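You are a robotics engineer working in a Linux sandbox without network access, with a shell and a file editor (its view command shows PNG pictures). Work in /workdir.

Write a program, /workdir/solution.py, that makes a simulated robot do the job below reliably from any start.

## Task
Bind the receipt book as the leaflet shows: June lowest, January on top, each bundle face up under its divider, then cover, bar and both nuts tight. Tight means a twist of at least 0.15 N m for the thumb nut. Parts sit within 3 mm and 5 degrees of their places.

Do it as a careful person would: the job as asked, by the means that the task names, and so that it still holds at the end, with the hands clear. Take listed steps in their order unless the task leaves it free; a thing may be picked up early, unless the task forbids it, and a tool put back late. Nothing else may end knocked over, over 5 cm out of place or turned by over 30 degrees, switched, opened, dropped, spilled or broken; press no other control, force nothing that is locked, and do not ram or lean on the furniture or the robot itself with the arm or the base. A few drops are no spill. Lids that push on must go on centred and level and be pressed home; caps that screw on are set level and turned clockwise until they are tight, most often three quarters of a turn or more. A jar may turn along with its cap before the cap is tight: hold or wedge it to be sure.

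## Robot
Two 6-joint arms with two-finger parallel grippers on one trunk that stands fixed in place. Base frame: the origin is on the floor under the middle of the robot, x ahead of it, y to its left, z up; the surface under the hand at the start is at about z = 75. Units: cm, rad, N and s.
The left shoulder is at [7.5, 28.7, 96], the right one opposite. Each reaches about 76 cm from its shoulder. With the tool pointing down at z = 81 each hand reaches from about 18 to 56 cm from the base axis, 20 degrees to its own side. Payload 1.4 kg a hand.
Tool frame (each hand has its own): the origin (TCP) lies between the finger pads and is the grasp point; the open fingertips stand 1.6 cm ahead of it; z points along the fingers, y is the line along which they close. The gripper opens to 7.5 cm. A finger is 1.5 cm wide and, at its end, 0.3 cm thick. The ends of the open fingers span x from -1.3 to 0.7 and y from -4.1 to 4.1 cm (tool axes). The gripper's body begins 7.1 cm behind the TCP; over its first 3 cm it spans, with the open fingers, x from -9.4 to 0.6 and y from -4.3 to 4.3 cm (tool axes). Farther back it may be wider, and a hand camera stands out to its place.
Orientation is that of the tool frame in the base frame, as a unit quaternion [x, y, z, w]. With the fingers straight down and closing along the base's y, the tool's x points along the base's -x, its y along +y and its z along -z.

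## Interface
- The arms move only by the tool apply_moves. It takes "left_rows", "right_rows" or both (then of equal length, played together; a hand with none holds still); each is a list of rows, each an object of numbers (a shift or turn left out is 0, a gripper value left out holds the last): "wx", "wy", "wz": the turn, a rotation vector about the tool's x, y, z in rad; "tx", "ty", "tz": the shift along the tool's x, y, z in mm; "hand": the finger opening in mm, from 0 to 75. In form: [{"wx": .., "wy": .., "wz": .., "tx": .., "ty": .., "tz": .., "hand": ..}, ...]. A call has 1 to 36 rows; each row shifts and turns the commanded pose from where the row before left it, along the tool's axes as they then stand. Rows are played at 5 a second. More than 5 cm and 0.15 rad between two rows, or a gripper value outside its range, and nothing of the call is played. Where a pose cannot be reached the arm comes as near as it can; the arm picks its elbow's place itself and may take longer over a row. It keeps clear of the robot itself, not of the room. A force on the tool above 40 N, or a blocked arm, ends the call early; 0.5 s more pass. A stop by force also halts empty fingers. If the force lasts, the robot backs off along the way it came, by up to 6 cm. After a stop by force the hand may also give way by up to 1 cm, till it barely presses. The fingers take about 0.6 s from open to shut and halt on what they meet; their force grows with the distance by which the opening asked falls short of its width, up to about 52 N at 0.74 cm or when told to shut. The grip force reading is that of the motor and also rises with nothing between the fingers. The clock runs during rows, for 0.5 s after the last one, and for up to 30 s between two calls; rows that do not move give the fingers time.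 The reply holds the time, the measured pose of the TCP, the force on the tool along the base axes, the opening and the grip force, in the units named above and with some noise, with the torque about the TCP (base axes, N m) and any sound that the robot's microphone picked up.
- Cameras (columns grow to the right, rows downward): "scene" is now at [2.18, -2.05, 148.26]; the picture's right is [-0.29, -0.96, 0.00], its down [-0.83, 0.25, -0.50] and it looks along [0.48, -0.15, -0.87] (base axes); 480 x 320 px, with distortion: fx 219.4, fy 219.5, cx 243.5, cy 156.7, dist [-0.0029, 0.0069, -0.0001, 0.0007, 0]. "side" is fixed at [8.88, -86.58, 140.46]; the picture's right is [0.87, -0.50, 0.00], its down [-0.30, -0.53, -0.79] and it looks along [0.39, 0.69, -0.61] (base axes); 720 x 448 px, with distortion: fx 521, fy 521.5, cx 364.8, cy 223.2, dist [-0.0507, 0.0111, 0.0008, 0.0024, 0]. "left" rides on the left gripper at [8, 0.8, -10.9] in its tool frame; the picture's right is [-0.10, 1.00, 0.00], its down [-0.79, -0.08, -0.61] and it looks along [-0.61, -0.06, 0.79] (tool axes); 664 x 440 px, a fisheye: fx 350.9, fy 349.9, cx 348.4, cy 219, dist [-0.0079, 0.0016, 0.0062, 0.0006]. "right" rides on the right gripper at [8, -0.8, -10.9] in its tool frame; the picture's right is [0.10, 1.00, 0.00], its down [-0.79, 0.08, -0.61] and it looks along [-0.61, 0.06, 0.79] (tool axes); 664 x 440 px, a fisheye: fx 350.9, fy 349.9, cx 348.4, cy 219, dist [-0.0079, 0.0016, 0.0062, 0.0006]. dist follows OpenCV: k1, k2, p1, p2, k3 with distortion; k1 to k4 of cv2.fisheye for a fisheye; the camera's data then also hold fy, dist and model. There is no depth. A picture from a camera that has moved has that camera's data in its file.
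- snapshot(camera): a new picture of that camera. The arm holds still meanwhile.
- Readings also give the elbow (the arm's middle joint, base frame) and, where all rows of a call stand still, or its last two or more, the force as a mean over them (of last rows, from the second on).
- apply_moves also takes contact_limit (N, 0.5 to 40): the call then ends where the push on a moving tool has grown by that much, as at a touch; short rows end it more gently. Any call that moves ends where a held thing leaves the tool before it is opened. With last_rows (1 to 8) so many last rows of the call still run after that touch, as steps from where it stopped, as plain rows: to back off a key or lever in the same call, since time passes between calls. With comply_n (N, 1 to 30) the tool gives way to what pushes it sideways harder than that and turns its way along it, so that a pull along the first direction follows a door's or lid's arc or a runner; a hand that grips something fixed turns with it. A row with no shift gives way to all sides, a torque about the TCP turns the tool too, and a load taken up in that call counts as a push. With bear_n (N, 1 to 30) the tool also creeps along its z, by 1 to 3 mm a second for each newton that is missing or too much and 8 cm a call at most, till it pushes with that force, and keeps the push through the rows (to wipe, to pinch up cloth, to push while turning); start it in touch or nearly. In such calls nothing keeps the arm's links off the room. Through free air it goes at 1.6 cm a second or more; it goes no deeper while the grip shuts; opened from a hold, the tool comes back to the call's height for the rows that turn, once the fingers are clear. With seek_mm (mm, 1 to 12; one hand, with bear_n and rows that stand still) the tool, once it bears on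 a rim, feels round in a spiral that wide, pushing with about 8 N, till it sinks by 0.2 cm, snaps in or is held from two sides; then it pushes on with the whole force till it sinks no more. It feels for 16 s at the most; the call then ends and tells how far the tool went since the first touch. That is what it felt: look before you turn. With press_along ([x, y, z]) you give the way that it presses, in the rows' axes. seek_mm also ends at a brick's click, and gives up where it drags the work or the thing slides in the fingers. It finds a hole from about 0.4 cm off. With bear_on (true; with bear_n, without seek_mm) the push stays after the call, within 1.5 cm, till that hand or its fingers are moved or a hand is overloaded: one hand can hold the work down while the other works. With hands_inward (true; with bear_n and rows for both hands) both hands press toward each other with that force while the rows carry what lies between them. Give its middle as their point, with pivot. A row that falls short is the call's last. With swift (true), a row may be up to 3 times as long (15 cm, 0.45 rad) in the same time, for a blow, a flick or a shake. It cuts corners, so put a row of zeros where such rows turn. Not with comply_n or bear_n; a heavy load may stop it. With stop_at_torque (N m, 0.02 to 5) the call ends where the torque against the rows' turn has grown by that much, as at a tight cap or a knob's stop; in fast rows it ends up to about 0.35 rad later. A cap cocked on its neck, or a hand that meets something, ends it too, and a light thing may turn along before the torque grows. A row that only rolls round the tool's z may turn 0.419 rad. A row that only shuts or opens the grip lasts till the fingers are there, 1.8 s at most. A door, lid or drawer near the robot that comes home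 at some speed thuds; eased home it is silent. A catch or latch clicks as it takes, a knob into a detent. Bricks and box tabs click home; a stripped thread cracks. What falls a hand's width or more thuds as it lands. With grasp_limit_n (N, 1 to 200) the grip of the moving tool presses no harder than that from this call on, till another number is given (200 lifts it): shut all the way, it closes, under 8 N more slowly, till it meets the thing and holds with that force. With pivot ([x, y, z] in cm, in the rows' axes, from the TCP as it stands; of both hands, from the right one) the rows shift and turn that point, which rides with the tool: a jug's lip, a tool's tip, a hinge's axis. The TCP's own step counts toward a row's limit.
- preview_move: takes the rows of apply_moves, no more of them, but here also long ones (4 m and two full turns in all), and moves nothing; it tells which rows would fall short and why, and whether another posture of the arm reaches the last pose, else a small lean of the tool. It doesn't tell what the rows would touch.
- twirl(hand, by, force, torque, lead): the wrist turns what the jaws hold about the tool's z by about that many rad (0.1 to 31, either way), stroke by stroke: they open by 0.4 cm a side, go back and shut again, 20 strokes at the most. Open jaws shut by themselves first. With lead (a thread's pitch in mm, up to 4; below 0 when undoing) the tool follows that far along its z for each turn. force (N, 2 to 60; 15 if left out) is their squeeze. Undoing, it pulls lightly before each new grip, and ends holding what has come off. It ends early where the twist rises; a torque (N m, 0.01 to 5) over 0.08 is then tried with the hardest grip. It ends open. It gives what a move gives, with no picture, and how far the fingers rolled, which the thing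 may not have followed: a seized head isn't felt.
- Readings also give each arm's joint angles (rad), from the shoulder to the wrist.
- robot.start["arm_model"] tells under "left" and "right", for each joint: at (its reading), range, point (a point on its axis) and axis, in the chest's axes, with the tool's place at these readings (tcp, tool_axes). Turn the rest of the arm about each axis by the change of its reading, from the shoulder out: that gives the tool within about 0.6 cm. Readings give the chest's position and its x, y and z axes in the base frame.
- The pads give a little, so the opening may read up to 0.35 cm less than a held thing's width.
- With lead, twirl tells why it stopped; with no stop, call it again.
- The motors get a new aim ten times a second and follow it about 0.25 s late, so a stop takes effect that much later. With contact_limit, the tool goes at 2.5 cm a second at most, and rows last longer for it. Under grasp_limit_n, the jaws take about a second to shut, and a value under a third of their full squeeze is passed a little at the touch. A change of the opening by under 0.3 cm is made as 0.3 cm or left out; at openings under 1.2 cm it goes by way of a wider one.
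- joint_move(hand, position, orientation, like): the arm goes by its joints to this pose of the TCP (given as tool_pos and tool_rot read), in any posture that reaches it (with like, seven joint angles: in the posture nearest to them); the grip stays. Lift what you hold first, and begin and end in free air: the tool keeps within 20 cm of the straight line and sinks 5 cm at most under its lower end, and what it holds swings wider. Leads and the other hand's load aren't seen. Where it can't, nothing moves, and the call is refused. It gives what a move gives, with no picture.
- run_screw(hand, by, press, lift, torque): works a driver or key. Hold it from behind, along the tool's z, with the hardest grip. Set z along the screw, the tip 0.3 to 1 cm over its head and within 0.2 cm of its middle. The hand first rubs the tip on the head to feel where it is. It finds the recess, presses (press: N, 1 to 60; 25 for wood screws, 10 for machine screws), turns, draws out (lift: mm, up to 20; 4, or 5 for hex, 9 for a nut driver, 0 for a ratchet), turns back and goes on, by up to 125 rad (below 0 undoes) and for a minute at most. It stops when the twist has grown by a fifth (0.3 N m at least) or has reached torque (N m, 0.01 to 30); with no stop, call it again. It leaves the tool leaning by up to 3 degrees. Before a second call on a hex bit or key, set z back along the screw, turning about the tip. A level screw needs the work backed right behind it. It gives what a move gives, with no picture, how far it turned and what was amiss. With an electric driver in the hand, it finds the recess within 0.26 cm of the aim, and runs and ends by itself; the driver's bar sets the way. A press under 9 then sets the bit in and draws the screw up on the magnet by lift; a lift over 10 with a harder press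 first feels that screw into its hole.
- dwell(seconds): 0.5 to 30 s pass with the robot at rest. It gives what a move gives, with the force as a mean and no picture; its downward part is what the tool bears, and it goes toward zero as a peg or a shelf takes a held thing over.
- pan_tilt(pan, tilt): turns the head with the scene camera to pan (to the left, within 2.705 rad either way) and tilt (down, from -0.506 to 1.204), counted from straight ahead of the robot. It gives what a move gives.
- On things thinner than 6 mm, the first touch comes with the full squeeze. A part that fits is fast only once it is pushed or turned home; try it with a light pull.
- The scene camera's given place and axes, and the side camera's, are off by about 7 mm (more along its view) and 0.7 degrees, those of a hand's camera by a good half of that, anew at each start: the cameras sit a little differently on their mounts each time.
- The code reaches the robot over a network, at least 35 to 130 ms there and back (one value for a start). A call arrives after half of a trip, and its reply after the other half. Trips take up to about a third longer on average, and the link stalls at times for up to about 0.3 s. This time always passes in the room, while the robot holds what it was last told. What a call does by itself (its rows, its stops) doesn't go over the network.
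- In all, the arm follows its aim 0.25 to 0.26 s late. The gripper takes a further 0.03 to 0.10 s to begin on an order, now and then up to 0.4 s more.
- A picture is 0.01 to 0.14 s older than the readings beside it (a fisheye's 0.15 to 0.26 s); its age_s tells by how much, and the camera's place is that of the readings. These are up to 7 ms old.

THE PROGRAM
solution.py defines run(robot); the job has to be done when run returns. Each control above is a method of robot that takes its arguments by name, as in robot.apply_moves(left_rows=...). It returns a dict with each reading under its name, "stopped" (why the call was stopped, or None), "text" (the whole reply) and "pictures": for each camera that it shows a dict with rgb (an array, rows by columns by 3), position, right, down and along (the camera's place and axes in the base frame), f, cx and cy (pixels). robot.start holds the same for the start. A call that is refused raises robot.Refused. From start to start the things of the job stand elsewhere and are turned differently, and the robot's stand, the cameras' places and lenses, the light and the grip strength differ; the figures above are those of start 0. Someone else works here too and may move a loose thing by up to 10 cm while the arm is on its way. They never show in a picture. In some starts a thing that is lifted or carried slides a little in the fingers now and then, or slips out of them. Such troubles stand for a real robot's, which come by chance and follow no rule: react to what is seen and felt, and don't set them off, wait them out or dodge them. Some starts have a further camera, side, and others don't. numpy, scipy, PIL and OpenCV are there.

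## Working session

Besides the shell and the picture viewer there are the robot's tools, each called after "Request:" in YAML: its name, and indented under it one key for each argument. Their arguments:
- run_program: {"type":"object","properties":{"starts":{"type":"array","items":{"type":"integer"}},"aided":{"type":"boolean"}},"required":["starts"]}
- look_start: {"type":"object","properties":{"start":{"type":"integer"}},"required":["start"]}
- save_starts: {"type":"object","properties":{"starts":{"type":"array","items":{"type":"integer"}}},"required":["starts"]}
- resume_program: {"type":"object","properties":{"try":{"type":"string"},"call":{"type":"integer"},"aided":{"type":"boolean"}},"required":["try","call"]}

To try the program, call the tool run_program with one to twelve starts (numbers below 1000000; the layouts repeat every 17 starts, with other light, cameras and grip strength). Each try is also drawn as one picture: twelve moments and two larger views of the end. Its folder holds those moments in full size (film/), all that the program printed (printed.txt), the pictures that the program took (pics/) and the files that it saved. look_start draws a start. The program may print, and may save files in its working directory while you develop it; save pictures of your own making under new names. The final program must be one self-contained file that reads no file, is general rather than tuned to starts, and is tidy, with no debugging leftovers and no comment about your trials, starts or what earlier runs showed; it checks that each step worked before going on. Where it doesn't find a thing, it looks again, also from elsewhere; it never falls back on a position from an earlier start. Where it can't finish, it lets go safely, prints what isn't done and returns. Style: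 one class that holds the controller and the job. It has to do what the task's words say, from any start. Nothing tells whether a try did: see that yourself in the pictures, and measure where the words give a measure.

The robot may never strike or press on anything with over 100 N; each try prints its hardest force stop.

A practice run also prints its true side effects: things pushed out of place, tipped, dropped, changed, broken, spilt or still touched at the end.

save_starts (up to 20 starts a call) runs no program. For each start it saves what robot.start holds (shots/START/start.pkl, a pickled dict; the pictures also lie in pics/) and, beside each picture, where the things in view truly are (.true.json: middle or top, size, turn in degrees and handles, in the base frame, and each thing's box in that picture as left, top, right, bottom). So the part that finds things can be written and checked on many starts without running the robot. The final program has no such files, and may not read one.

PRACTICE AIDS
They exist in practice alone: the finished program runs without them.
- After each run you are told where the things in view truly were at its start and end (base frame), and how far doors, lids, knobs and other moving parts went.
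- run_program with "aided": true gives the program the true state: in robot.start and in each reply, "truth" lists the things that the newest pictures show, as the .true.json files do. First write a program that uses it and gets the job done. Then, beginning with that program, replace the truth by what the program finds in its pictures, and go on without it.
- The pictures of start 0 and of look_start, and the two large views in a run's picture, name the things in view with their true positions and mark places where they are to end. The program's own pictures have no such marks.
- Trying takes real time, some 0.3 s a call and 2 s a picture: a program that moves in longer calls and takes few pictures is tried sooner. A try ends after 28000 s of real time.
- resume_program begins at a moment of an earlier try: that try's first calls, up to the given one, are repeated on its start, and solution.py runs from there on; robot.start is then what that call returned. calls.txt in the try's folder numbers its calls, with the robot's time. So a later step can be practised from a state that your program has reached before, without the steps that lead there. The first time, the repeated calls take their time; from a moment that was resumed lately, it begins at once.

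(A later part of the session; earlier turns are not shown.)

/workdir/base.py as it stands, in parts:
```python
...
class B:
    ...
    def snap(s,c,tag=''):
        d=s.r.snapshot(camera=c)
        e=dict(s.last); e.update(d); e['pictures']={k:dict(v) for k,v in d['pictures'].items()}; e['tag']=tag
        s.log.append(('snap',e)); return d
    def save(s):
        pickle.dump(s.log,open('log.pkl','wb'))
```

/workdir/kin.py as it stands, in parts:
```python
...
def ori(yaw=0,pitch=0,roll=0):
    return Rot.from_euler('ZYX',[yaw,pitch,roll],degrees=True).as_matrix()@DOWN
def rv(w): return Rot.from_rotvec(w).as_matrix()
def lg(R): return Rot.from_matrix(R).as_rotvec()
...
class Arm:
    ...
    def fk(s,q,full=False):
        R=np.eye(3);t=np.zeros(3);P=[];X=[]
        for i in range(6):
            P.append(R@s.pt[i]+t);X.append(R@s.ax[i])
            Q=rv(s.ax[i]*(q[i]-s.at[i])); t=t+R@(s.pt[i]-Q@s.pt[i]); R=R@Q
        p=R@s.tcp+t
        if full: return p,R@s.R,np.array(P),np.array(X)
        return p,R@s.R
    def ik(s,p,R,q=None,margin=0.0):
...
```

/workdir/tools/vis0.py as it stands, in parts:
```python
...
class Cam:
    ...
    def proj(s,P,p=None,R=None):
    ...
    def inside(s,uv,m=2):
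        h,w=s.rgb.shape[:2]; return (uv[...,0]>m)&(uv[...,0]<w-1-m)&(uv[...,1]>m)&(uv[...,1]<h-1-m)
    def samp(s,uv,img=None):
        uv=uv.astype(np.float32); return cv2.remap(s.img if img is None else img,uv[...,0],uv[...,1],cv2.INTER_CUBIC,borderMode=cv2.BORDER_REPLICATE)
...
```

```bash
cd /workdir/tools; cat > an3.py <<'E'
from vis0 import *
from scipy.optimize import least_squares
np.set_printoptions(linewidth=220,suppress=True)
for s in(2,3,16):
  run='../runs/004_start%d'%s
  st=pickle.load(open('../shots/%d/start.pkl'%s,'rb'))
  for h in('right','left'):
    A=Arm(st,h)
    O=[o for o in pickle.load(open(run+'/poses.pkl','rb')) if o['h']==h]
    Ms=[(Rot.from_quat(o['tr']).as_matrix().T@(o['p0']-o['tp']),Rot.from_quat(o['tr']).as_matrix().T@o['R0']) for o in O]
    mp=np.mean([m[0] for m in Ms],0); mR=Rot.from_matrix([m[1] for m in Ms]).mean().as_matrix()
    prev=None;D=[]
    for o in O[:37]:
        Rr=o['R0']@mR.T; pr=o['p0']-Rr@mp; q=A.ik(pr,Rr,o['q'])[0]
        sg=np.sign(q-prev) if prev is not None else np.zeros(6); prev=q
        if o['e']>0.55 or o['n']<250: continue
        _,_,P,X=A.fk(q,True)
        Jc=np.c_[np.cross(X,o['p0']-P),X].T
        # gravity torques with rough masses
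        coms=[(P[1]+P[2])/2,(P[2]+P[3])/2,(P[3]+P[4])/2,P[5],pr+Rr@[-4,0,-10]]; ms=[1.47,0.98,0.47,0.4,0.7]
        tau=np.array([sum(np.dot(np.cross(c-P[j],[0,0,-9.81*m]),X[j]) for k,(c,m) in enumerate(zip(coms,ms)) if k+1>=j)/100 for j in range(6)])
        y=np.r_[o['p']-o['p0'],lg(o['R']@o['R0'].T)]
        # evaluate at point 18cm ahead of the camera
        v=o['R0'][:,2]*18; W=np.eye(6); W[:3,3:]=-np.cross(np.eye(3),v); W[3:,3:]*=15
        Jm=np.zeros((6,6)); Jm[:3,:3]=o['R0']; Jm[3:,3:]=o['R0']
        Jb=np.eye(6); Jb[:3,3:]=-np.cross(np.eye(3),o['p0']-P[0])
        Jl=np.zeros((6,3)); 
        for k,(a,b) in enumerate(((1,2),(2,3),(3,5))): Jl[:3,k]=(P[b]-P[a])/np.linalg.norm(P[b]-P[a])
        D.append(dict(y=W@y,off=W@Jc*0.03,mount=W@Jm*[.4,.4,.4,.008,.008,.008],sag=W@(Jc*tau)[:,1:5]*0.01,back=W@(Jc*sg)*0.005,base=W@Jb*[.5,.5,.5,.01,.01,.01],link=W@Jl*.3,gain=W@(Jc*(q-[0,.5,1.6,.8,1.57,0]))*.02,gs=W@(Jc*np.tanh(tau/0.03))[:,3:]*.005,tau=tau))
    y=np.concatenate([d['y'] for d in D]); print(s,h,len(D),'raw',y.reshape(-1,6).std(0).round(2), 'tau',np.mean([d['tau'] for d in D],0).round(2))
    for ks in(['off','mount'],['off','mount','back'],['off','mount','back','sag'],['off','mount','back','gain'],['off','mount','back','sag','base'],['off','mount','back','sag','gain','gs'],['off','mount','back','sag','gain','gs','base','link']):
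        M=np.vstack([np.hstack([d[k] for k in ks]) for d in D]); w=np.ones(len(y))
        for it in range(4):
            x=np.linalg.solve((M.T*w)@M+0.03**2*np.eye(M.shape[1]),(M.T*w)@y); r=y-M@x; w=1/(1+(r/0.1)**2)
        print('    ',(r.reshape(-1,6).std(0)*10).round(2),ks[2:])
    i=0
    for k in ks:
        n=D[0][k].shape[1]; print(k,x[i:i+n].round(1),end=' '); i+=n
    print()
E
python3 an3.py
```

```text
2 right 36 raw [0.28 0.56 0.47 0.32 0.21 0.07] tau [ 0.    7.58  5.02  0.32 -0.   -0.  ]
     [2.04 3.53 4.06 1.   0.54 0.54] []
     [1.6  3.13 3.67 0.86 0.72 1.09] ['back']
     [1.46 2.91 2.33 0.94 1.15 1.  ] ['back', 'sag']
     [1.17 1.38 2.18 0.89 1.15 1.43] ['back', 'gain']
     [0.94 1.   1.67 0.45 0.34 0.42] ['back', 'sag', 'base']
     [1.19 1.34 2.1  0.91 1.16 1.45] ['back', 'sag', 'gain', 'gs']
     [0.94 1.01 1.67 0.46 0.31 0.39] ['back', 'sag', 'gain', 'gs', 'base', 'link']
off [-0.2 -0.1  0.5 -3.2 -1.   1. ] mount [-0.5  0.5  1.2 -0.1 -0.8 -0.1] back [-0.3 -0.  -0.   0.1 -0.2 -0.1] sag [ 0.1 -0.1  0.   0.1] gain [-0.2 -0.6 -0.5 -0.6 -0.4 -0.1] gs [-0.3  0.1 -0.5] base [-4.3 -0.6  0.1 -0.8 -2.  -0.1] link [ 0.3  0.1 -0.2] 
2 left 36 raw [0.16 0.32 0.15 0.21 0.1  0.08] tau [ 0.    8.72  5.07  0.33 -0.03 -0.  ]
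     [1.42 2.39 0.92 0.59 1.04 0.42] []
     [1.44 1.73 0.66 0.63 0.96 0.48] ['back']
     [0.86 1.6  0.61 0.65 1.07 0.44] ['back', 'sag']
     [1.47 1.22 0.62 0.59 0.98 0.58] ['back', 'gain']
     [0.56 0.57 0.61 0.33 0.9  0.38] ['back', 'sag', 'base']
     [1.01 1.1  0.59 0.59 1.06 0.55] ['back', 'sag', 'gain', 'gs']
     [0.57 0.56 0.6  0.32 0.89 0.36] ['back', 'sag', 'gain', 'gs', 'base', 'link']
off [-0.4 -0.7 -0.3  1.1 -1.3 -1.1] mount [-0.6  0.2 -0.2 -0.7  0.2  0.8] back [-0.5 -0.1 -0.   0.  -0.1  0. ] sag [ 0.3  0.2  0.6 -0. ] gain [ 0.1 -0.2  0.4  0.  -0.4 -0.1] gs [0.2 0.1 0.4] base [ 2.1  0.4 -0.6 -0.5 -1.1  0.1] link [-0.6 -0.3  0.4] 
3 right 37 raw [0.07 0.09 0.13 0.08 0.06 0.05] tau [ 0.    8.92  5.13  0.33  0.   -0.  ]
     [0.69 0.99 1.28 0.88 0.4  0.44] []
     [0.65 0.5  1.28 0.87 0.39 0.35] ['back']
     [0.55 0.47 1.26 0.87 0.32 0.34] ['back', 'sag']
     [0.63 0.47 1.24 0.88 0.34 0.34] ['back', 'gain']
     [0.51 0.45 1.3  0.84 0.3  0.32] ['back', 'sag', 'base']
     [0.55 0.45 1.25 0.88 0.33 0.33] ['back', 'sag', 'gain', 'gs']
     [0.49 0.45 1.29 0.84 0.29 0.32] ['back', 'sag', 'gain', 'gs', 'base', 'link']
off [ 0.1 -0.1 -0.4  0.1  0.3 -0.1] mount [ 0.3 -0.2  0.5 -0.3 -0.  -0.2] back [-0.3  0.   0.1 -0.  -0.3 -0.2] sag [0.2 0.1 0.5 0.2] gain [-0.1 -0.4  0.  -0.1 -0.4 -0. ] gs [0.2 0.  0.2] base [-0.1 -0.1 -0.4  0.  -1.4  0. ] link [-0.1 -0.   0.8] 
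3 left 35 raw [0.2  0.12 0.16 0.06 0.14 0.09] tau [ 0.    9.65  5.14  0.34 -0.03 -0.  ]
     [0.74 0.83 0.83 0.53 0.75 0.52] []
     [0.52 0.76 0.77 0.52 0.76 0.43] ['back']
     [0.52 0.73 0.56 0.49 0.75 0.41] ['back', 'sag']
     [0.54 0.72 0.53 0.5  0.76 0.39] ['back', 'gain']
     [0.47 0.58 0.5  0.37 0.72 0.4 ] ['back', 'sag', 'base']
     [0.49 0.68 0.53 0.5  0.74 0.38] ['back', 'sag', 'gain', 'gs']
     [0.43 0.53 0.46 0.39 0.72 0.37] ['back', 'sag', 'gain', 'gs', 'base', 'link']
off [ 0.4 -0.1 -0.2 -0.2  1.4 -0.3] mount [-0.8  1.  -0.3 -0.3 -0.8 -0.2] back [-0.4 -0.1 -0.  -0.  -0.   0. ] sag [ 0.1  0.1  0.3 -0. ] gain [ 0.1 -0.1 -0.2 -0.3 -0.1 -0.1] gs [0.2 0.4 0.9] base [-0.6 -0.4 -0.4 -0.4 -0.5 -0.1] link [ 0.4 -0.1  0.5] 
16 right 37 raw [0.12 0.11 0.16 0.08 0.14 0.07] tau [ 0.    9.43  5.18  0.35 -0.02 -0.  ]
     [1.43 0.98 1.18 0.89 0.48 0.44] []
     [1.28 0.82 1.28 0.7  0.51 0.38] ['back']
     [1.16 0.8  1.05 0.56 0.52 0.38] ['back', 'sag']
     [1.17 0.64 1.05 0.57 0.45 0.41] ['back', 'gain']
     [0.66 0.57 0.37 0.29 0.35 0.34] ['back', 'sag', 'base']
     [1.07 0.63 0.99 0.56 0.51 0.39] ['back', 'sag', 'gain', 'gs']
     [0.61 0.55 0.3  0.29 0.32 0.31] ['back', 'sag', 'gain', 'gs', 'base', 'link']
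off [-0.  -0.1  0.6 -0.5 -0.7  1.3] mount [-0.2 -0.   0.8 -0.3  0.4  0.8] back [-0.4 -0.  -0.  -0.  -0.1 -0.1] sag [ 0.2 -0.5  1.5  0.1] gain [ 0.1 -0.5 -0.   0.1 -0.5 -0.1] gs [ 0.2  0.2 -0.3] base [-0.6 -1.1 -0.7 -0.5 -1.7 -0. ] link [ 0.2 -0.8 -0.2] 
16 left 36 raw [0.15 0.11 0.08 0.09 0.08 0.06] tau [ 0.    8.92  5.07  0.33 -0.01 -0.  ]
     [1.   1.08 0.6  0.59 0.48 0.51] []
     [0.99 0.6  0.58 0.56 0.45 0.34] ['back']
     [0.57 0.6  0.47 0.48 0.38 0.34] ['back', 'sag']
     [0.77 0.63 0.49 0.5  0.37 0.34] ['back', 'gain']
     [0.47 0.61 0.41 0.3  0.34 0.33] ['back', 'sag', 'base']
     [0.45 0.59 0.44 0.48 0.36 0.34] ['back', 'sag', 'gain', 'gs']
     [0.39 0.62 0.39 0.3  0.29 0.31] ['back', 'sag', 'gain', 'gs', 'base', 'link']
off [ 0.   0.2 -0.4 -0.2 -0.3 -1.1] mount [ 0.4  0.5 -0.4 -0.7 -0.3  0. ] back [-0.5  0.  -0.  -0.2 -0.  -0.1] sag [ 0.1  0.   0.8 -0.1] gain [-0.1 -0.2  0.   0.2 -0.2 -0.1] gs [ 0.4  0.4 -0. ] base [-0.3  0.3 -0.4 -0.1 -1.3 -0. ] link [-0.  -0.1 -0.2] 
```

```bash
cd /workdir
cd tools; cat > an4.py <<'E'
from vis0 import *
run='../runs/004_start16'
L=pickle.load(open(run+'/log.pkl','rb')); st=L[0][1]
O=pickle.load(open(run+'/poses.pkl','rb'))
S=[d for h in('right','left') for t,d in L if t=='snap' and h in d['pictures']]
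C=[]
for o,d in zip(O,S):
    if o['e']<0.4 and o['n']>250 and o['k']<38:
        c=Cam(d['pictures'][o['h']]); c.p=o['p'];c.R=o['R']; C.append(c)
def avg(name,z,dx=0,hl=8.5,hw=3.8,res=40,dist=27):
    t=[t for t in st['truth'] if name in t['name']][0]; c0=np.array(t['centre'])+[dx,0,0]; c0[2]=z; R=rv([0,0,np.radians(t['yaw']+90)])
    X,Y=np.meshgrid(hl-np.arange(int(2*hl*res)+1)/res,hw-np.arange(int(2*hw*res)+1)/res,indexing='ij'); P=np.stack([X,Y,0*X],-1)@R.T+c0
    ims=[]
    for c in sorted(C,key=lambda c:np.linalg.norm(c.p-c0))[:14]:
        uv=c.proj(P); im=c.samp(uv,c.rgb).astype(np.float32); im[~c.inside(uv)]=np.nan; im[(uv[...,1]>160)&((np.abs(uv[...,0]-350)>65)|(uv[...,1]>330))]=np.nan; ims.append(im)
    im=np.nan_to_num(np.nanmedian(ims,0)).astype(np.uint8)
    for x in range(-8,9):
        for y in range(-3,4): cv2.circle(im,(int(round((hw-y)*res)),int(round((hl-x)*res))),1,(0,255,0),-1)
    return im
import warnings; warnings.simplefilter('ignore')
im=np.vstack([np.hstack([avg('blue div',76.9,.6),avg('pink div',76.9,.6),avg('yellow div',76.9,.6),avg('cover',77.1),avg('bar',77.1)]),np.hstack([avg('purple rec',77.6),avg('green rec',77.6),avg('board',75.4),avg('board',75.7),avg('nut',77.4)])])
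cv2.imwrite('../v/a.png',im[...,::-1])
E
python3 an4.py
```

```text
(no output)
```

View /workdir/v/a.png

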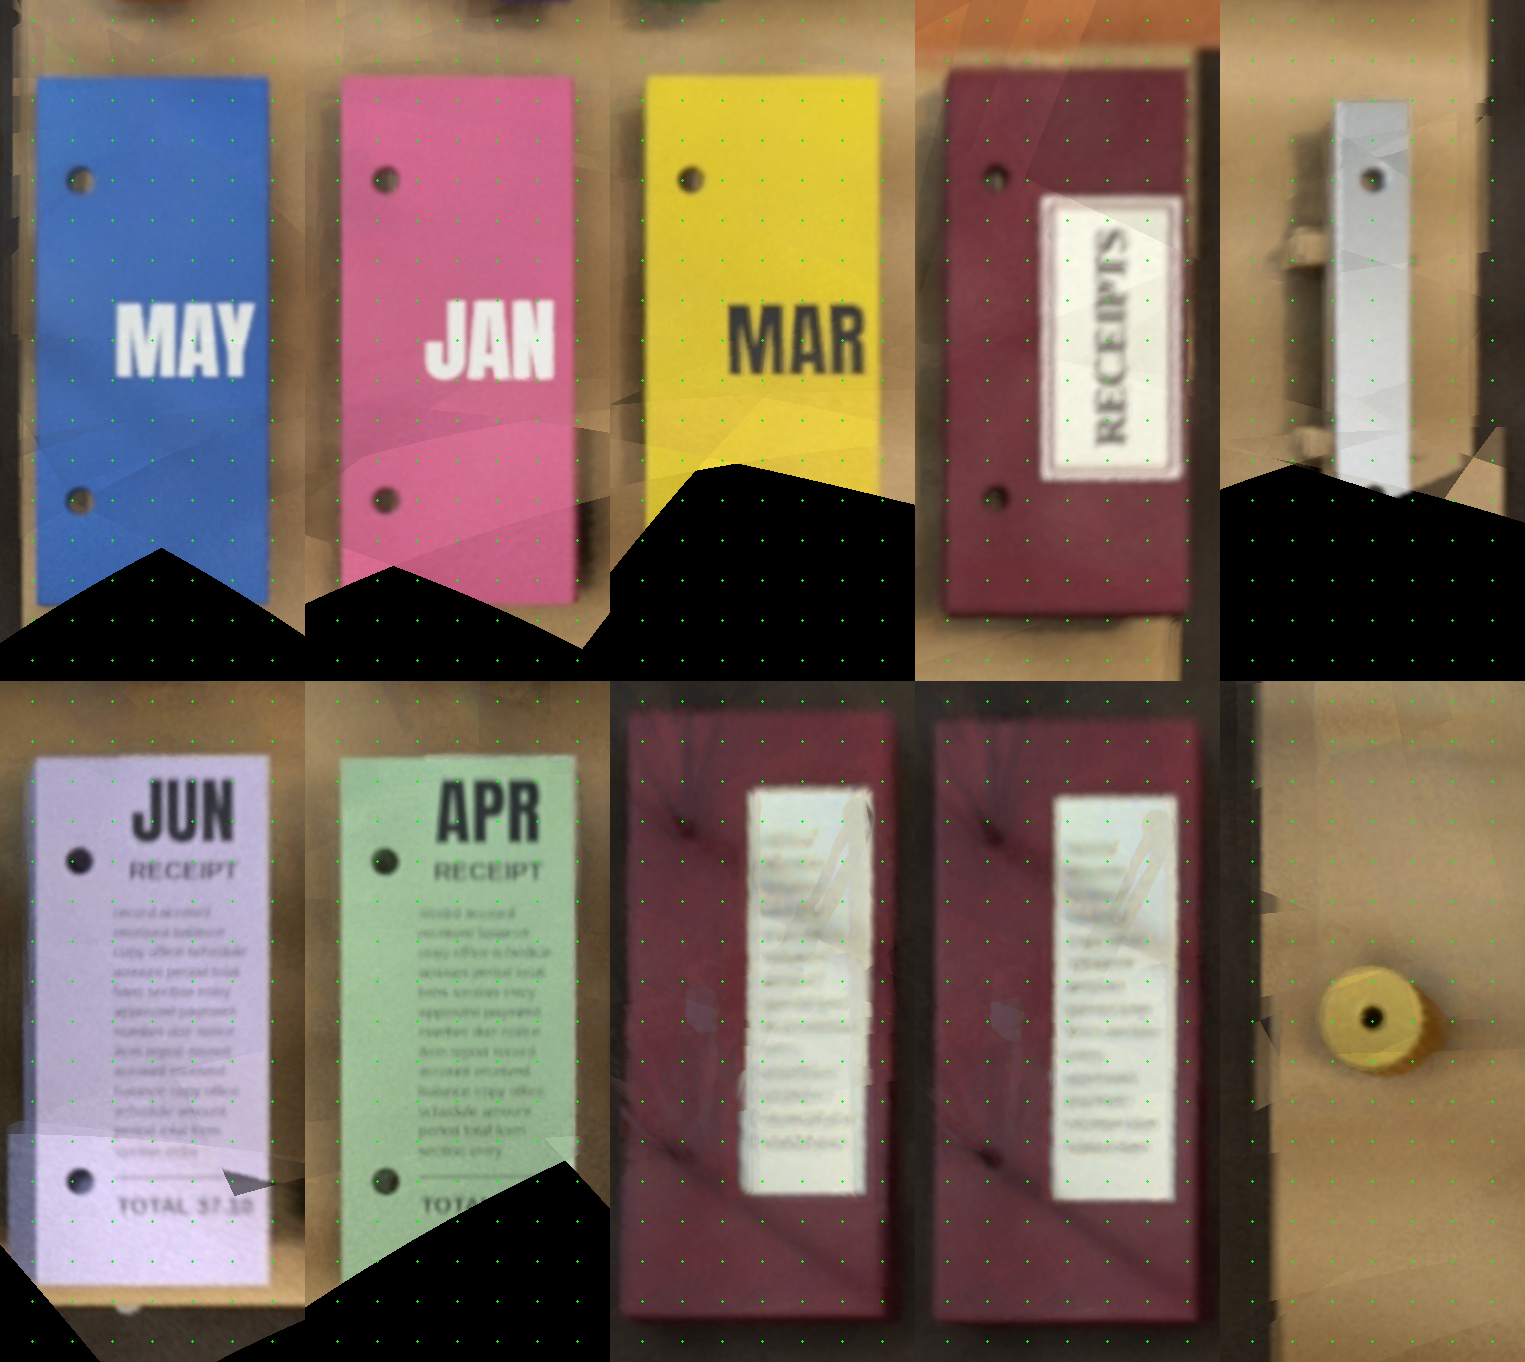

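```bash
cd /workdir
cd tools; cat > an5.py <<'E'
from vis0 import *
np.set_printoptions(linewidth=220,suppress=True)
for s in(2,3,16):
  run='../runs/004_start%d'%s
  st=pickle.load(open('../shots/%d/start.pkl'%s,'rb'))
  for h in('right','left'):
    A=Arm(st,h)
    O=[o for o in pickle.load(open(run+'/poses.pkl','rb')) if o['h']==h]
    qr=np.array([A.ik(o['tp'],Rot.from_quat(o['tr']).as_matrix(),o['q'])[0] for o in O]); qc=np.array([A.ik(*o['cmd'],o['q'])[0] for o in O])
    lag=(qc-qr)[1:]*1e3; dq=np.diff(qr,axis=0)*1e3
    for nm,sl in(('rand',slice(0,35)),('step',slice(37,None))):
        r=[]
        for j in range(6):
            m=np.abs(dq[sl,j])>2.5; M=np.c_[np.ones(m.sum()),np.sign(dq[sl,j][m])]
            if m.sum()<4: r.append([0,0,0]); continue
            x=np.linalg.lstsq(M,lag[sl,j][m],rcond=None)[0]; r.append([*x,(lag[sl,j][m]-M@x).std()])
        r=np.array(r).round(1); print(s,h,nm,'c',r[:,0],'d',r[:,1],'sd',r[:,2])
# fingers: mean pictures
ims=[]
for s in (3,16):
    L=pickle.load(open('../runs/004_start%d/log.pkl'%s,'rb'))
    row=[]
    for h in('left','right'):
        S=[d['pictures'][h]['rgb'] for t,d in L if t=='snap' and h in d['pictures']][:36]
        m=np.mean(S,0); m=(255*(m/255)**0.6).astype(np.uint8)[140:,100:600]; row.append(cv2.resize(m,None,fx=1.7,fy=1.7,interpolation=cv2.INTER_CUBIC))
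    ims.append(np.hstack(row))
cv2.imwrite('../v/a.png',np.vstack(ims)[...,::-1])
E
python3 an5.py
```

```text
2 right rand c [-2.5  3.3 -1.4 -1.1 -3.9 -4.1] d [2.1 4.5 5.1 2.2 2.7 3.7] sd [2.7 5.6 6.3 5.9 3.9 5.1]
2 right step c [-2.7  0.2 -0.2 -0.6  0.  -1.6] d [2.6 4.5 3.4 3.7 0.  4.1] sd [1.5 1.3 1.6 2.  0.  1.6]
2 left rand c [-0.5  6.  -6.6  2.5 -1.3  1.2] d [1.5 6.8 5.7 3.8 3.1 2.8] sd [2.3 4.8 7.1 5.2 4.5 4. ]
2 left step c [-2.4  4.1 -6.5  1.8  0.  -0.5] d [2.1 5.1 3.9 2.8 0.  1.9] sd [1.3 2.9 4.9 3.7 0.  2.8]
3 right rand c [-1.7  2.2 -1.1 -1.6 -2.8 -1.6] d [1.  4.3 3.6 4.1 3.3 2.2] sd [2.6 4.7 8.  6.8 4.  4.4]
3 right step c [-4.  -0.8  0.2 -0.   0.  -5.6] d [2.2 5.5 3.7 3.9 0.  3.8] sd [1.5 2.4 2.8 2.6 0.  1.3]
3 left rand c [ 1.3  5.6 -7.6  2.2 -1.1  1.3] d [1.5 7.  5.9 4.1 3.6 3.6] sd [2.9 4.5 6.3 5.5 3.6 3.9]
3 left step c [ 0.9  4.1 -4.  -1.2  0.   0.3] d [2.  7.2 5.4 3.9 0.  2.8] sd [0.7 2.5 2.8 3.1 0.  0.4]
16 right rand c [-0.8  2.   0.3 -2.7 -1.7 -2.9] d [2.2 5.2 6.3 4.9 3.5 4.5] sd [ 4.1  6.7 11.7  8.   4.9  4.4]
16 right step c [ 1.4  2.1 -4.3  7.1  0.  -1.2] d [2.  5.4 3.  2.6 0.  4.7] sd [1.7 2.6 4.2 3.  0.  0.9]
16 left rand c [-0.3  5.5 -5.4  2.6  1.8  0.5] d [2.4 5.5 4.2 4.2 3.1 3.5] sd [ 2.9  7.1 11.5  7.7  3.4  4.4]
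16 left step c [-2.6  0.6  0.8 -2.5  0.   1.8] d [1.3 4.7 3.8 3.7 0.  3.1] sd [1.9 3.3 4.  2.9 0.  1.6]
```

View /workdir/v/a.png

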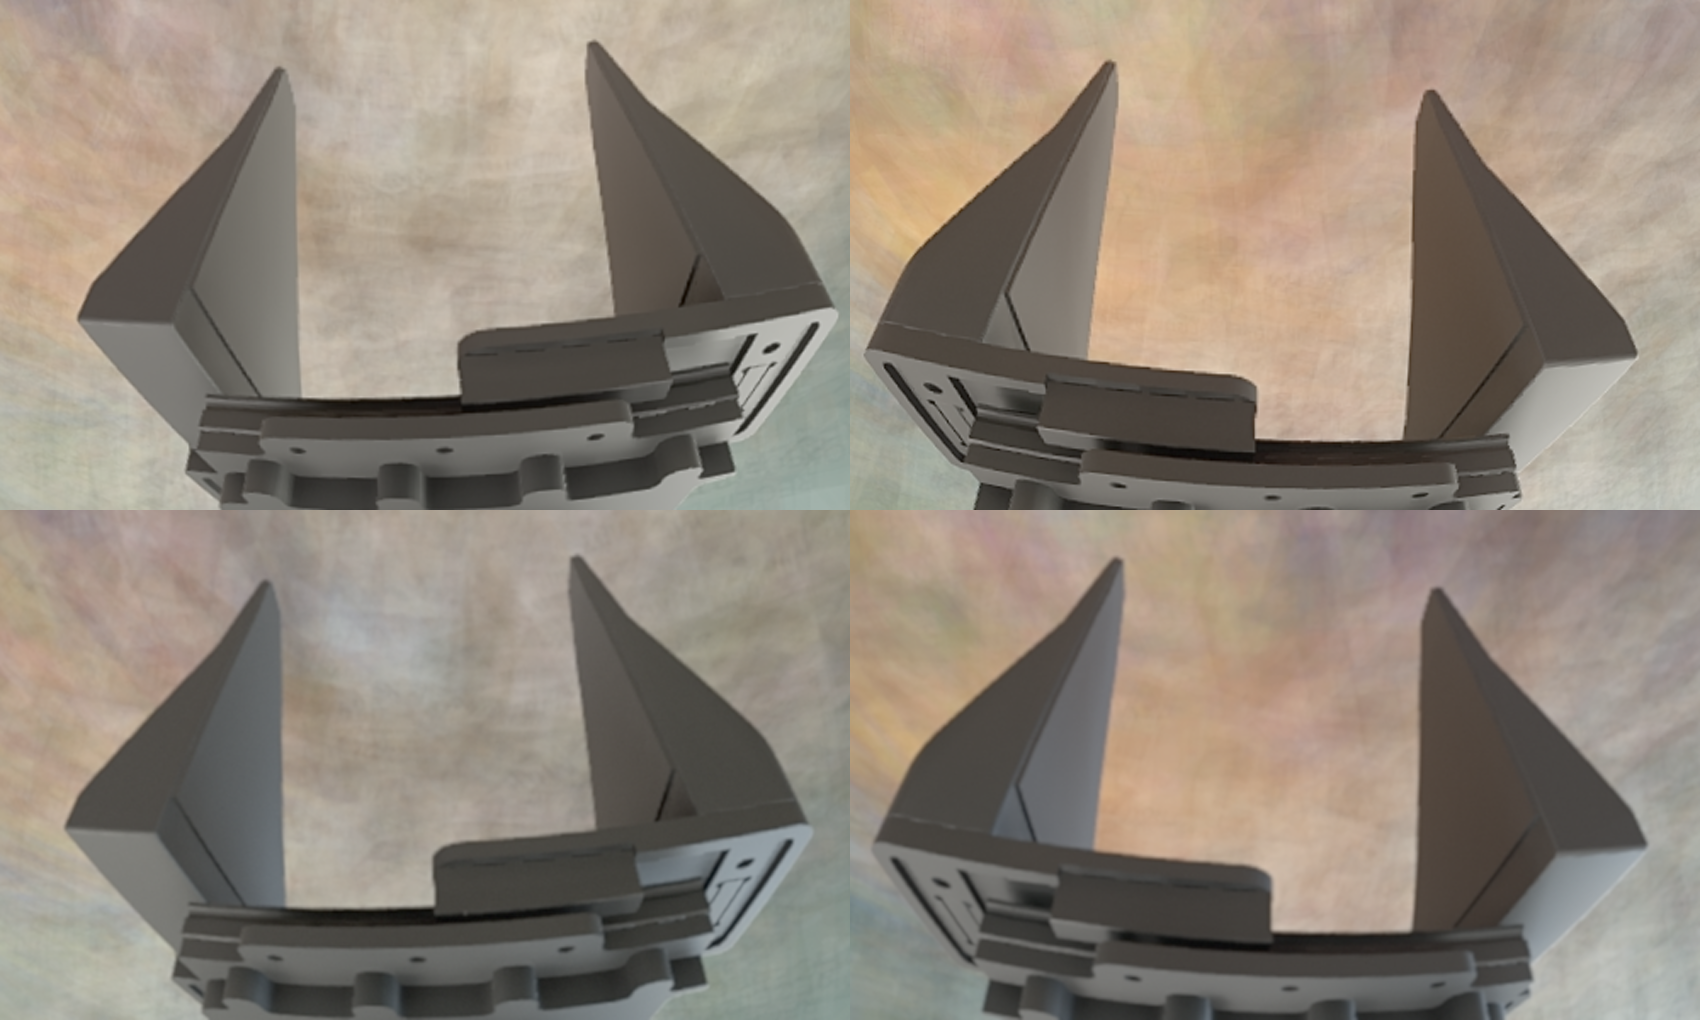

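```bash
cd /workdir; cat kin.py base.py > solution.py; cat >> solution.py <<'E'
def run(robot):
    b=B(robot); h='left'; out=[]
    def go(p,tag,**k):
        b.go(h,p,ori(0,-10),show=False,**k); out.append((tag,np.array(p,float),b.last['left_tool_pos'],b.last['left_tool_rot'],b.last['left_joint angles'],b.last['left_force'],b.last['time_s']))
    b.go('right',[25,-35,97],ori(),show=False)
    p=np.array([34,-3,93.])
    go(p,'fast')
    for i in range(4): go(p,'hold')
    go(p,'hold',still=20)
    for i in range(30): go(p-[0,0,.1*(i+1)],'down')
    p=p-[0,0,3]
    for i in range(20): go(p+[0.03*(i+1),0,0],'x')
    for i in range(30): go(p+[0.6-0.03*(i+1),0,0],'-x')
    for k in range(4):
        go(p+[0,0,3],'up'); go(p,'rep3',step=3)
    for k in range(4):
        go(p+[0,0,3],'up'); go(p,'rep.5',step=.5)
    for k in range(4):
        go(p+[0,0,3],'up'); go(p,'rep.2',step=.2)
    rng=np.random.default_rng(0)
    for k in range(6):
        go(p+[*rng.uniform(-6,6,2),3],'up');go(p+[0,0,3],'up'); go(p,'rnd.5',step=.5)
    for g in (60,40,20,0):
        b.go(h,[28,14,88],ori(),hand=g,still=4,show=False); b.snap(h)
    b.go(h,[28,14,88],ori(),hand=75,still=4,show=False); b.snap(h)
    pickle.dump(out,open('fine.pkl','wb')); b.save()
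E
```

```text
(no output)
```

Request:
run_program:
  starts: [2]

```text
start 2: the program ran to its end; ended at 147 s after 139 calls; force stops 0; side effects: none; picture: runs/005_start2/film.png
truly, at the start (base frame, cm): posted back board middle [40.5, -7.0, 79.7], turned -90.0 degrees; purple receipt bundle middle [28.0, 13.9, 77.1], turned -90.0 degrees; purple divider middle [44.6, -28.3, 76.8], turned -90.0 degrees; blue receipt bundle middle [44.4, 5.4, 77.1], turned -90.0 degrees; blue divider middle [28.2, -19.9, 76.8], turned -90.0 degrees; green receipt bundle middle [28.0, 22.3, 77.1], turned -90.0 degrees; green divider middle [44.6, -36.7, 76.8], turned -90.0 degrees; yellow receipt bundle middle [44.4, 22.2, 77.1], turned -90.0 degrees; yellow divider middle [28.2, -36.7, 76.8], turned -90.0 degrees; orange receipt bundle middle [28.0, 5.5, 77.1], turned -90.0 degrees; orange divider middle [44.6, -19.9, 76.8], turned -90.0 degrees; pink receipt bundle middle [44.4, 13.8, 77.1], turned -90.0 degrees; pink divider middle [28.2, -28.3, 76.8], turned -90.0 degrees; book cover middle [45.2, -45.1, 76.9], turned -90.0 degrees; press bar middle [28.8, -45.1, 76.9], turned -90.0 degrees; thumb nut middle [31.3, 30.7, 76.6], turned -90.0 degrees
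truly, at the end (base frame, cm): posted back board middle [40.5, -7.0, 79.7], turned -90.0 degrees; purple receipt bundle middle [28.0, 13.9, 77.1], turned -90.0 degrees; purple divider middle [44.6, -28.3, 76.8], turned -90.0 degrees; blue receipt bundle middle [44.4, 5.4, 77.1], turned -90.0 degrees; blue divider middle [28.2, -19.9, 76.8], turned -90.0 degrees; green receipt bundle middle [28.0, 22.3, 77.1], turned -90.0 degrees; green divider middle [44.6, -36.7, 76.8], turned -90.0 degrees; yellow receipt bundle middle [44.4, 22.2, 77.1], turned -90.0 degrees; yellow divider middle [28.2, -36.7, 76.8], turned -90.0 degrees; orange receipt bundle middle [28.0, 5.5, 77.1], turned -90.0 degrees; orange divider middle [44.6, -19.9, 76.8], turned -90.0 degrees; pink receipt bundle middle [44.4, 13.8, 77.1], turned -90.0 degrees; pink divider middle [28.2, -28.3, 76.8], turned -90.0 degrees; book cover middle [45.2, -45.1, 76.9], turned -90.0 degrees; press bar middle [28.8, -45.1, 76.9], turned -90.0 degrees; thumb nut middle [31.3, 30.7, 76.6], turned -90.0 degrees
```

```bash
cd /workdir/tools; cat > an6.py <<'E'
from vis0 import *
np.set_printoptions(linewidth=220,suppress=True)
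st=pickle.load(open('../shots/2/start.pkl','rb')); A=Arm(st,'left')
O=pickle.load(open('../runs/005_start2/fine.pkl','rb'))
E=[];G=[]
for tag,p,tp,tr,q,F,t in O:
    q=np.array(q)[J]; qr=A.ik(np.array(tp),Rot.from_quat(tr).as_matrix(),q)[0]; qc=A.ik(p,ori(0,-10),q)[0]
    if tag!='up': E.append((tp-p)*10);G.append((qc-qr)*1e3)
    if tag[0] in 'rhf': print(tag,t,((tp-p)*10).round(1),((qc-qr)*1e3).round(0))
im=np.full((800,1300,3),255,np.uint8)
cols=[(0,0,255),(0,160,0),(255,0,0),(0,170,200),(200,0,200),(0,0,0)]
for D,y0,sc in((np.array(E),180,30),(np.array(G),580,12)):
    for v in range(-15,16):
        if abs(v*sc)<=180 and (sc>20 or v%5==0): cv2.line(im,(0,y0-v*sc),(1300,y0-v*sc),(220,220,220) if v else (120,120,120)); cv2.putText(im,str(v),(0,y0-v*sc),0,.4,0)
    for j in range(D.shape[1]): cv2.polylines(im,[np.c_[20+np.arange(len(D))*12,y0-D[:,j]*sc].astype(np.int32)],False,cols[j],1,cv2.LINE_AA)
for k in(6,36,56,86): cv2.line(im,(14+k*12,0),(14+k*12,800),(150,150,150))
cv2.imwrite('../v/a.png',im)
E
python3 an6.py
```

```text
fast 4.8 [0.8 1.4 1. ] [ 4.  7. -8.  5.  2.  4.]
hold 5.6 [0.7 1.3 1.1] [ 4.  6. -5.  3.  3.  4.]
hold 6.4 [0.7 1.3 1.2] [ 4.  6. -5.  2.  3.  4.]
hold 7.2 [0.7 1.2 1.2] [ 5.  7. -7.  5.  5.  5.]
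hold 8.0 [0.7 1.2 1.2] [ 5.  7. -7.  5.  5.  5.]
hold 12.8 [0.8 1.  1.3] [ 4.  8. -7.  6.  3.  4.]
rep3 79.2 [-1.8 -1.6  3.1] [ -4.   1.  10. -12.   2.  -6.]
rep3 80.8 [-3.5 -1.2  0.1] [-6.  3. -5. -2.  2. -7.]
rep3 82.4 [-2.  -1.4  2.3] [-4.  5.  1. -4.  2. -6.]
rep3 84.0 [-0.3 -1.9  3.2] [-2.  2.  9. -6.  2. -4.]
rep.5 86.5 [-1.1 -1.2  1.9] [-3.  1.  5. -6.  1. -5.]
rep.5 89.2 [-1.5 -1.1  1.9] [-3.  2.  5. -7.  3. -5.]
rep.5 91.8 [-2.7 -0.5 -0.1] [-5.  1. -3. -4.  1. -5.]
rep.5 94.4 [-2.9 -0.4  0.5] [-4.  4. -5. -3.  3. -5.]
rep.2 98.8 [-1.4 -1.   2.1] [-3.  5.  0. -3.  2. -5.]
rep.2 103.2 [-1.4 -0.7  1.3] [-3.  4. -1. -2.  1. -3.]
rep.2 107.6 [-0.4 -1.6  0.9] [-2. -1.  5. -1.  3. -4.]
rep.2 112.0 [ 0.7 -1.7  0.9] [-0. -4. 10. -4.  3. -2.]
rnd.5 115.8 [ 0.5 -1.2 -1. ] [-0. -8.  9. -2.  2. -0.]
rnd.5 120.0 [ 0.5 -0.6 -2.4] [-3. -8.  5. -0. -8. -3.]
rnd.5 124.3 [ 1.4 -1.   2.4] [ 2. -0. 10. -4.  3.  2.]
rnd.5 128.1 [0.9 0.  3.1] [ 2.  3.  7. -6.  2.  0.]
rnd.5 132.1 [ 0.9 -0.1  1.3] [ 2. -1.  7. -4.  2.  2.]
rnd.5 136.3 [-7.8 10.6 -5.8] [   3.   58. -117.   64.    2.    4.]
```

View /workdir/v/a.png

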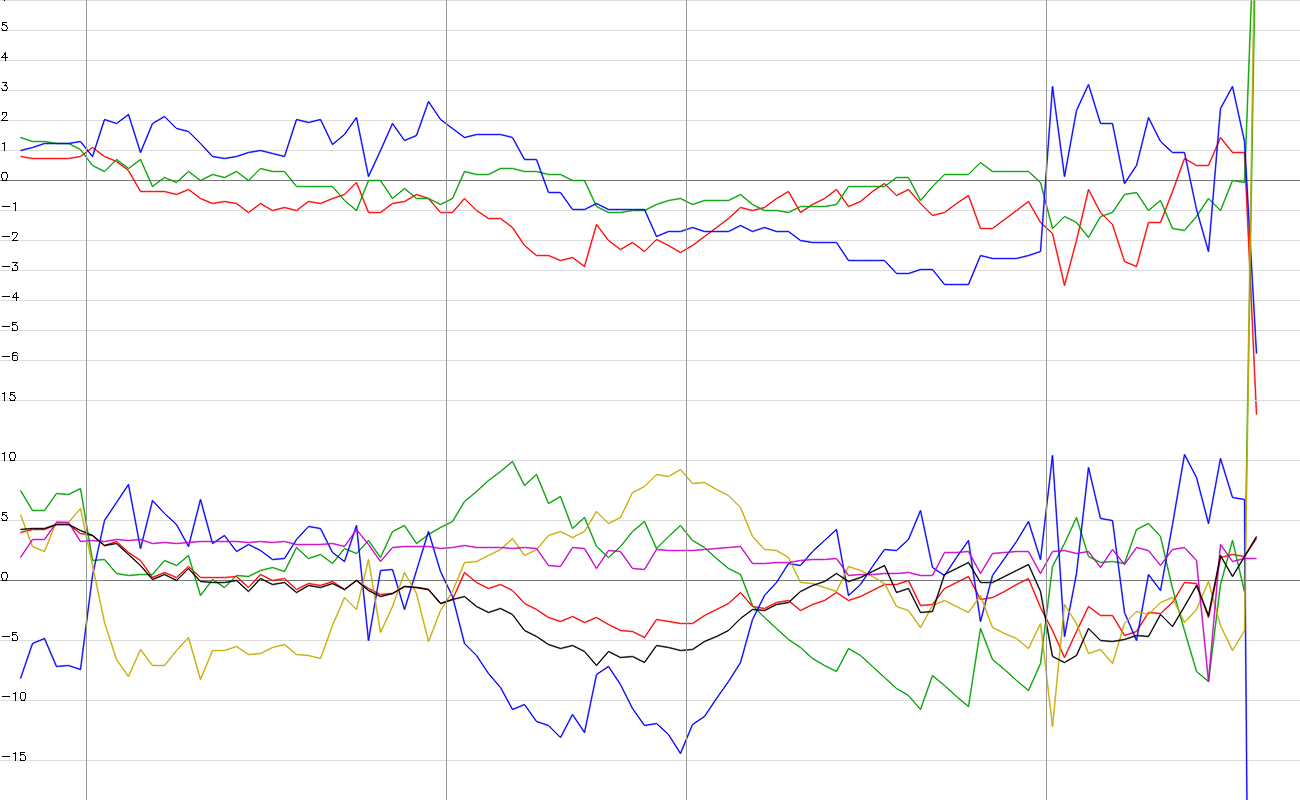

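```bash
cd /workdir
cd tools; cat > an7.py <<'E'
from vis0 import *
from scipy.optimize import least_squares
np.set_printoptions(linewidth=220,suppress=True)
O=pickle.load(open('../runs/005_start2/fine.pkl','rb'))
print('q1',[int(round(o[4][0]*1000)) for o in O[:36]]); print('q6',[int(round(o[4][6]*1000)) for o in O[:36]])
def toolcam(d,h,rgb=None):
    pic=dict(d['pictures'][h]); 
    if rgb is not None: pic['rgb']=rgb
    c=Cam(pic); R=Rot.from_quat(d[h+'_tool_rot']).as_matrix(); c.p=R.T@(c.p-d[h+'_tool_pos']); c.R=R.T@c.R; c.gap=d[h+'_finger_gap']; return c
C=[]
for s in range(17):
    d=pickle.load(open('../shots/%d/start.pkl'%s,'rb'))
    for h in('left','right'): c=toolcam(d,h); c.key=(s,h); C.append(c)
print(np.array([c.p for c in C[:8]]).round(2).tolist())
for t,d in pickle.load(open('../runs/005_start2/log.pkl','rb')):
    if t=='snap' and d['left_finger_gap']>1: c=toolcam(d,'left'); c.key=(2,'left'); C.append(c)
for s in(2,3,16):
    L=pickle.load(open('../runs/004_start%d/log.pkl'%s,'rb'))
    for h in('left','right'):
        S=[d for t,d in L if t=='snap' and h in d['pictures']][:36]; c=toolcam(S[0],h,np.mean([d['pictures'][h]['rgb'] for d in S],0).astype(np.uint8)); c.key=(s,h); C.append(c)
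pickle.dump(C,open('../v/fing.pkl','wb'))
ims=[]
for c in C[-4:]:
    row=[]
    for sg in(-1,1):
        Z,X=np.meshgrid(np.arange(-5,3,1/30),np.arange(-5,2,1/30),indexing='ij')
        im=c.samp(c.proj(np.stack([X,X*0+sg*c.gap/2,Z],-1)),c.rgb); im=(255*(im/255)**.5).astype(np.uint8)
        for x in range(-5,2):
            for z in range(-5,3): cv2.circle(im,((x+5)*30,(z+5)*30),1+(x==z==0)*2,(0,255,0),-1)
        row.append(im)
    ims.append(np.hstack(row))
top=np.hstack(ims)
bot=np.hstack([c.rgb[140:380,140:560] for c in C[34:38]])
cv2.imwrite('../v/a.png',np.vstack([top,(255*(bot/255)**.6).astype(np.uint8)])[...,::-1])
E
python3 an7.py
```

```text
q1 [838, 838, 838, 838, 840, 840, 840, 840, 840, 840, 841, 841, 841, 841, 841, 841, 843, 843, 843, 843, 843, 843, 843, 843, 843, 843, 843, 843, 843, 843, 843, 843, 843, 843, 843, 845]
q6 [831, 831, 831, 831, 831, 831, 831, 833, 833, 833, 834, 834, 834, 834, 834, 834, 834, 834, 834, 834, 834, 834, 834, 834, 834, 834, 834, 834, 834, 834, 834, 834, 834, 836, 836, 836]
[[7.92, 0.69, -10.85], [8.08, -0.74, -10.9], [8.07, 0.9, -10.89], [7.94, -0.84, -10.93], [8.06, 0.69, -10.9], [7.99, -0.75, -10.92], [7.91, 0.8, -10.91], [8.04, -0.84, -10.93]]
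```

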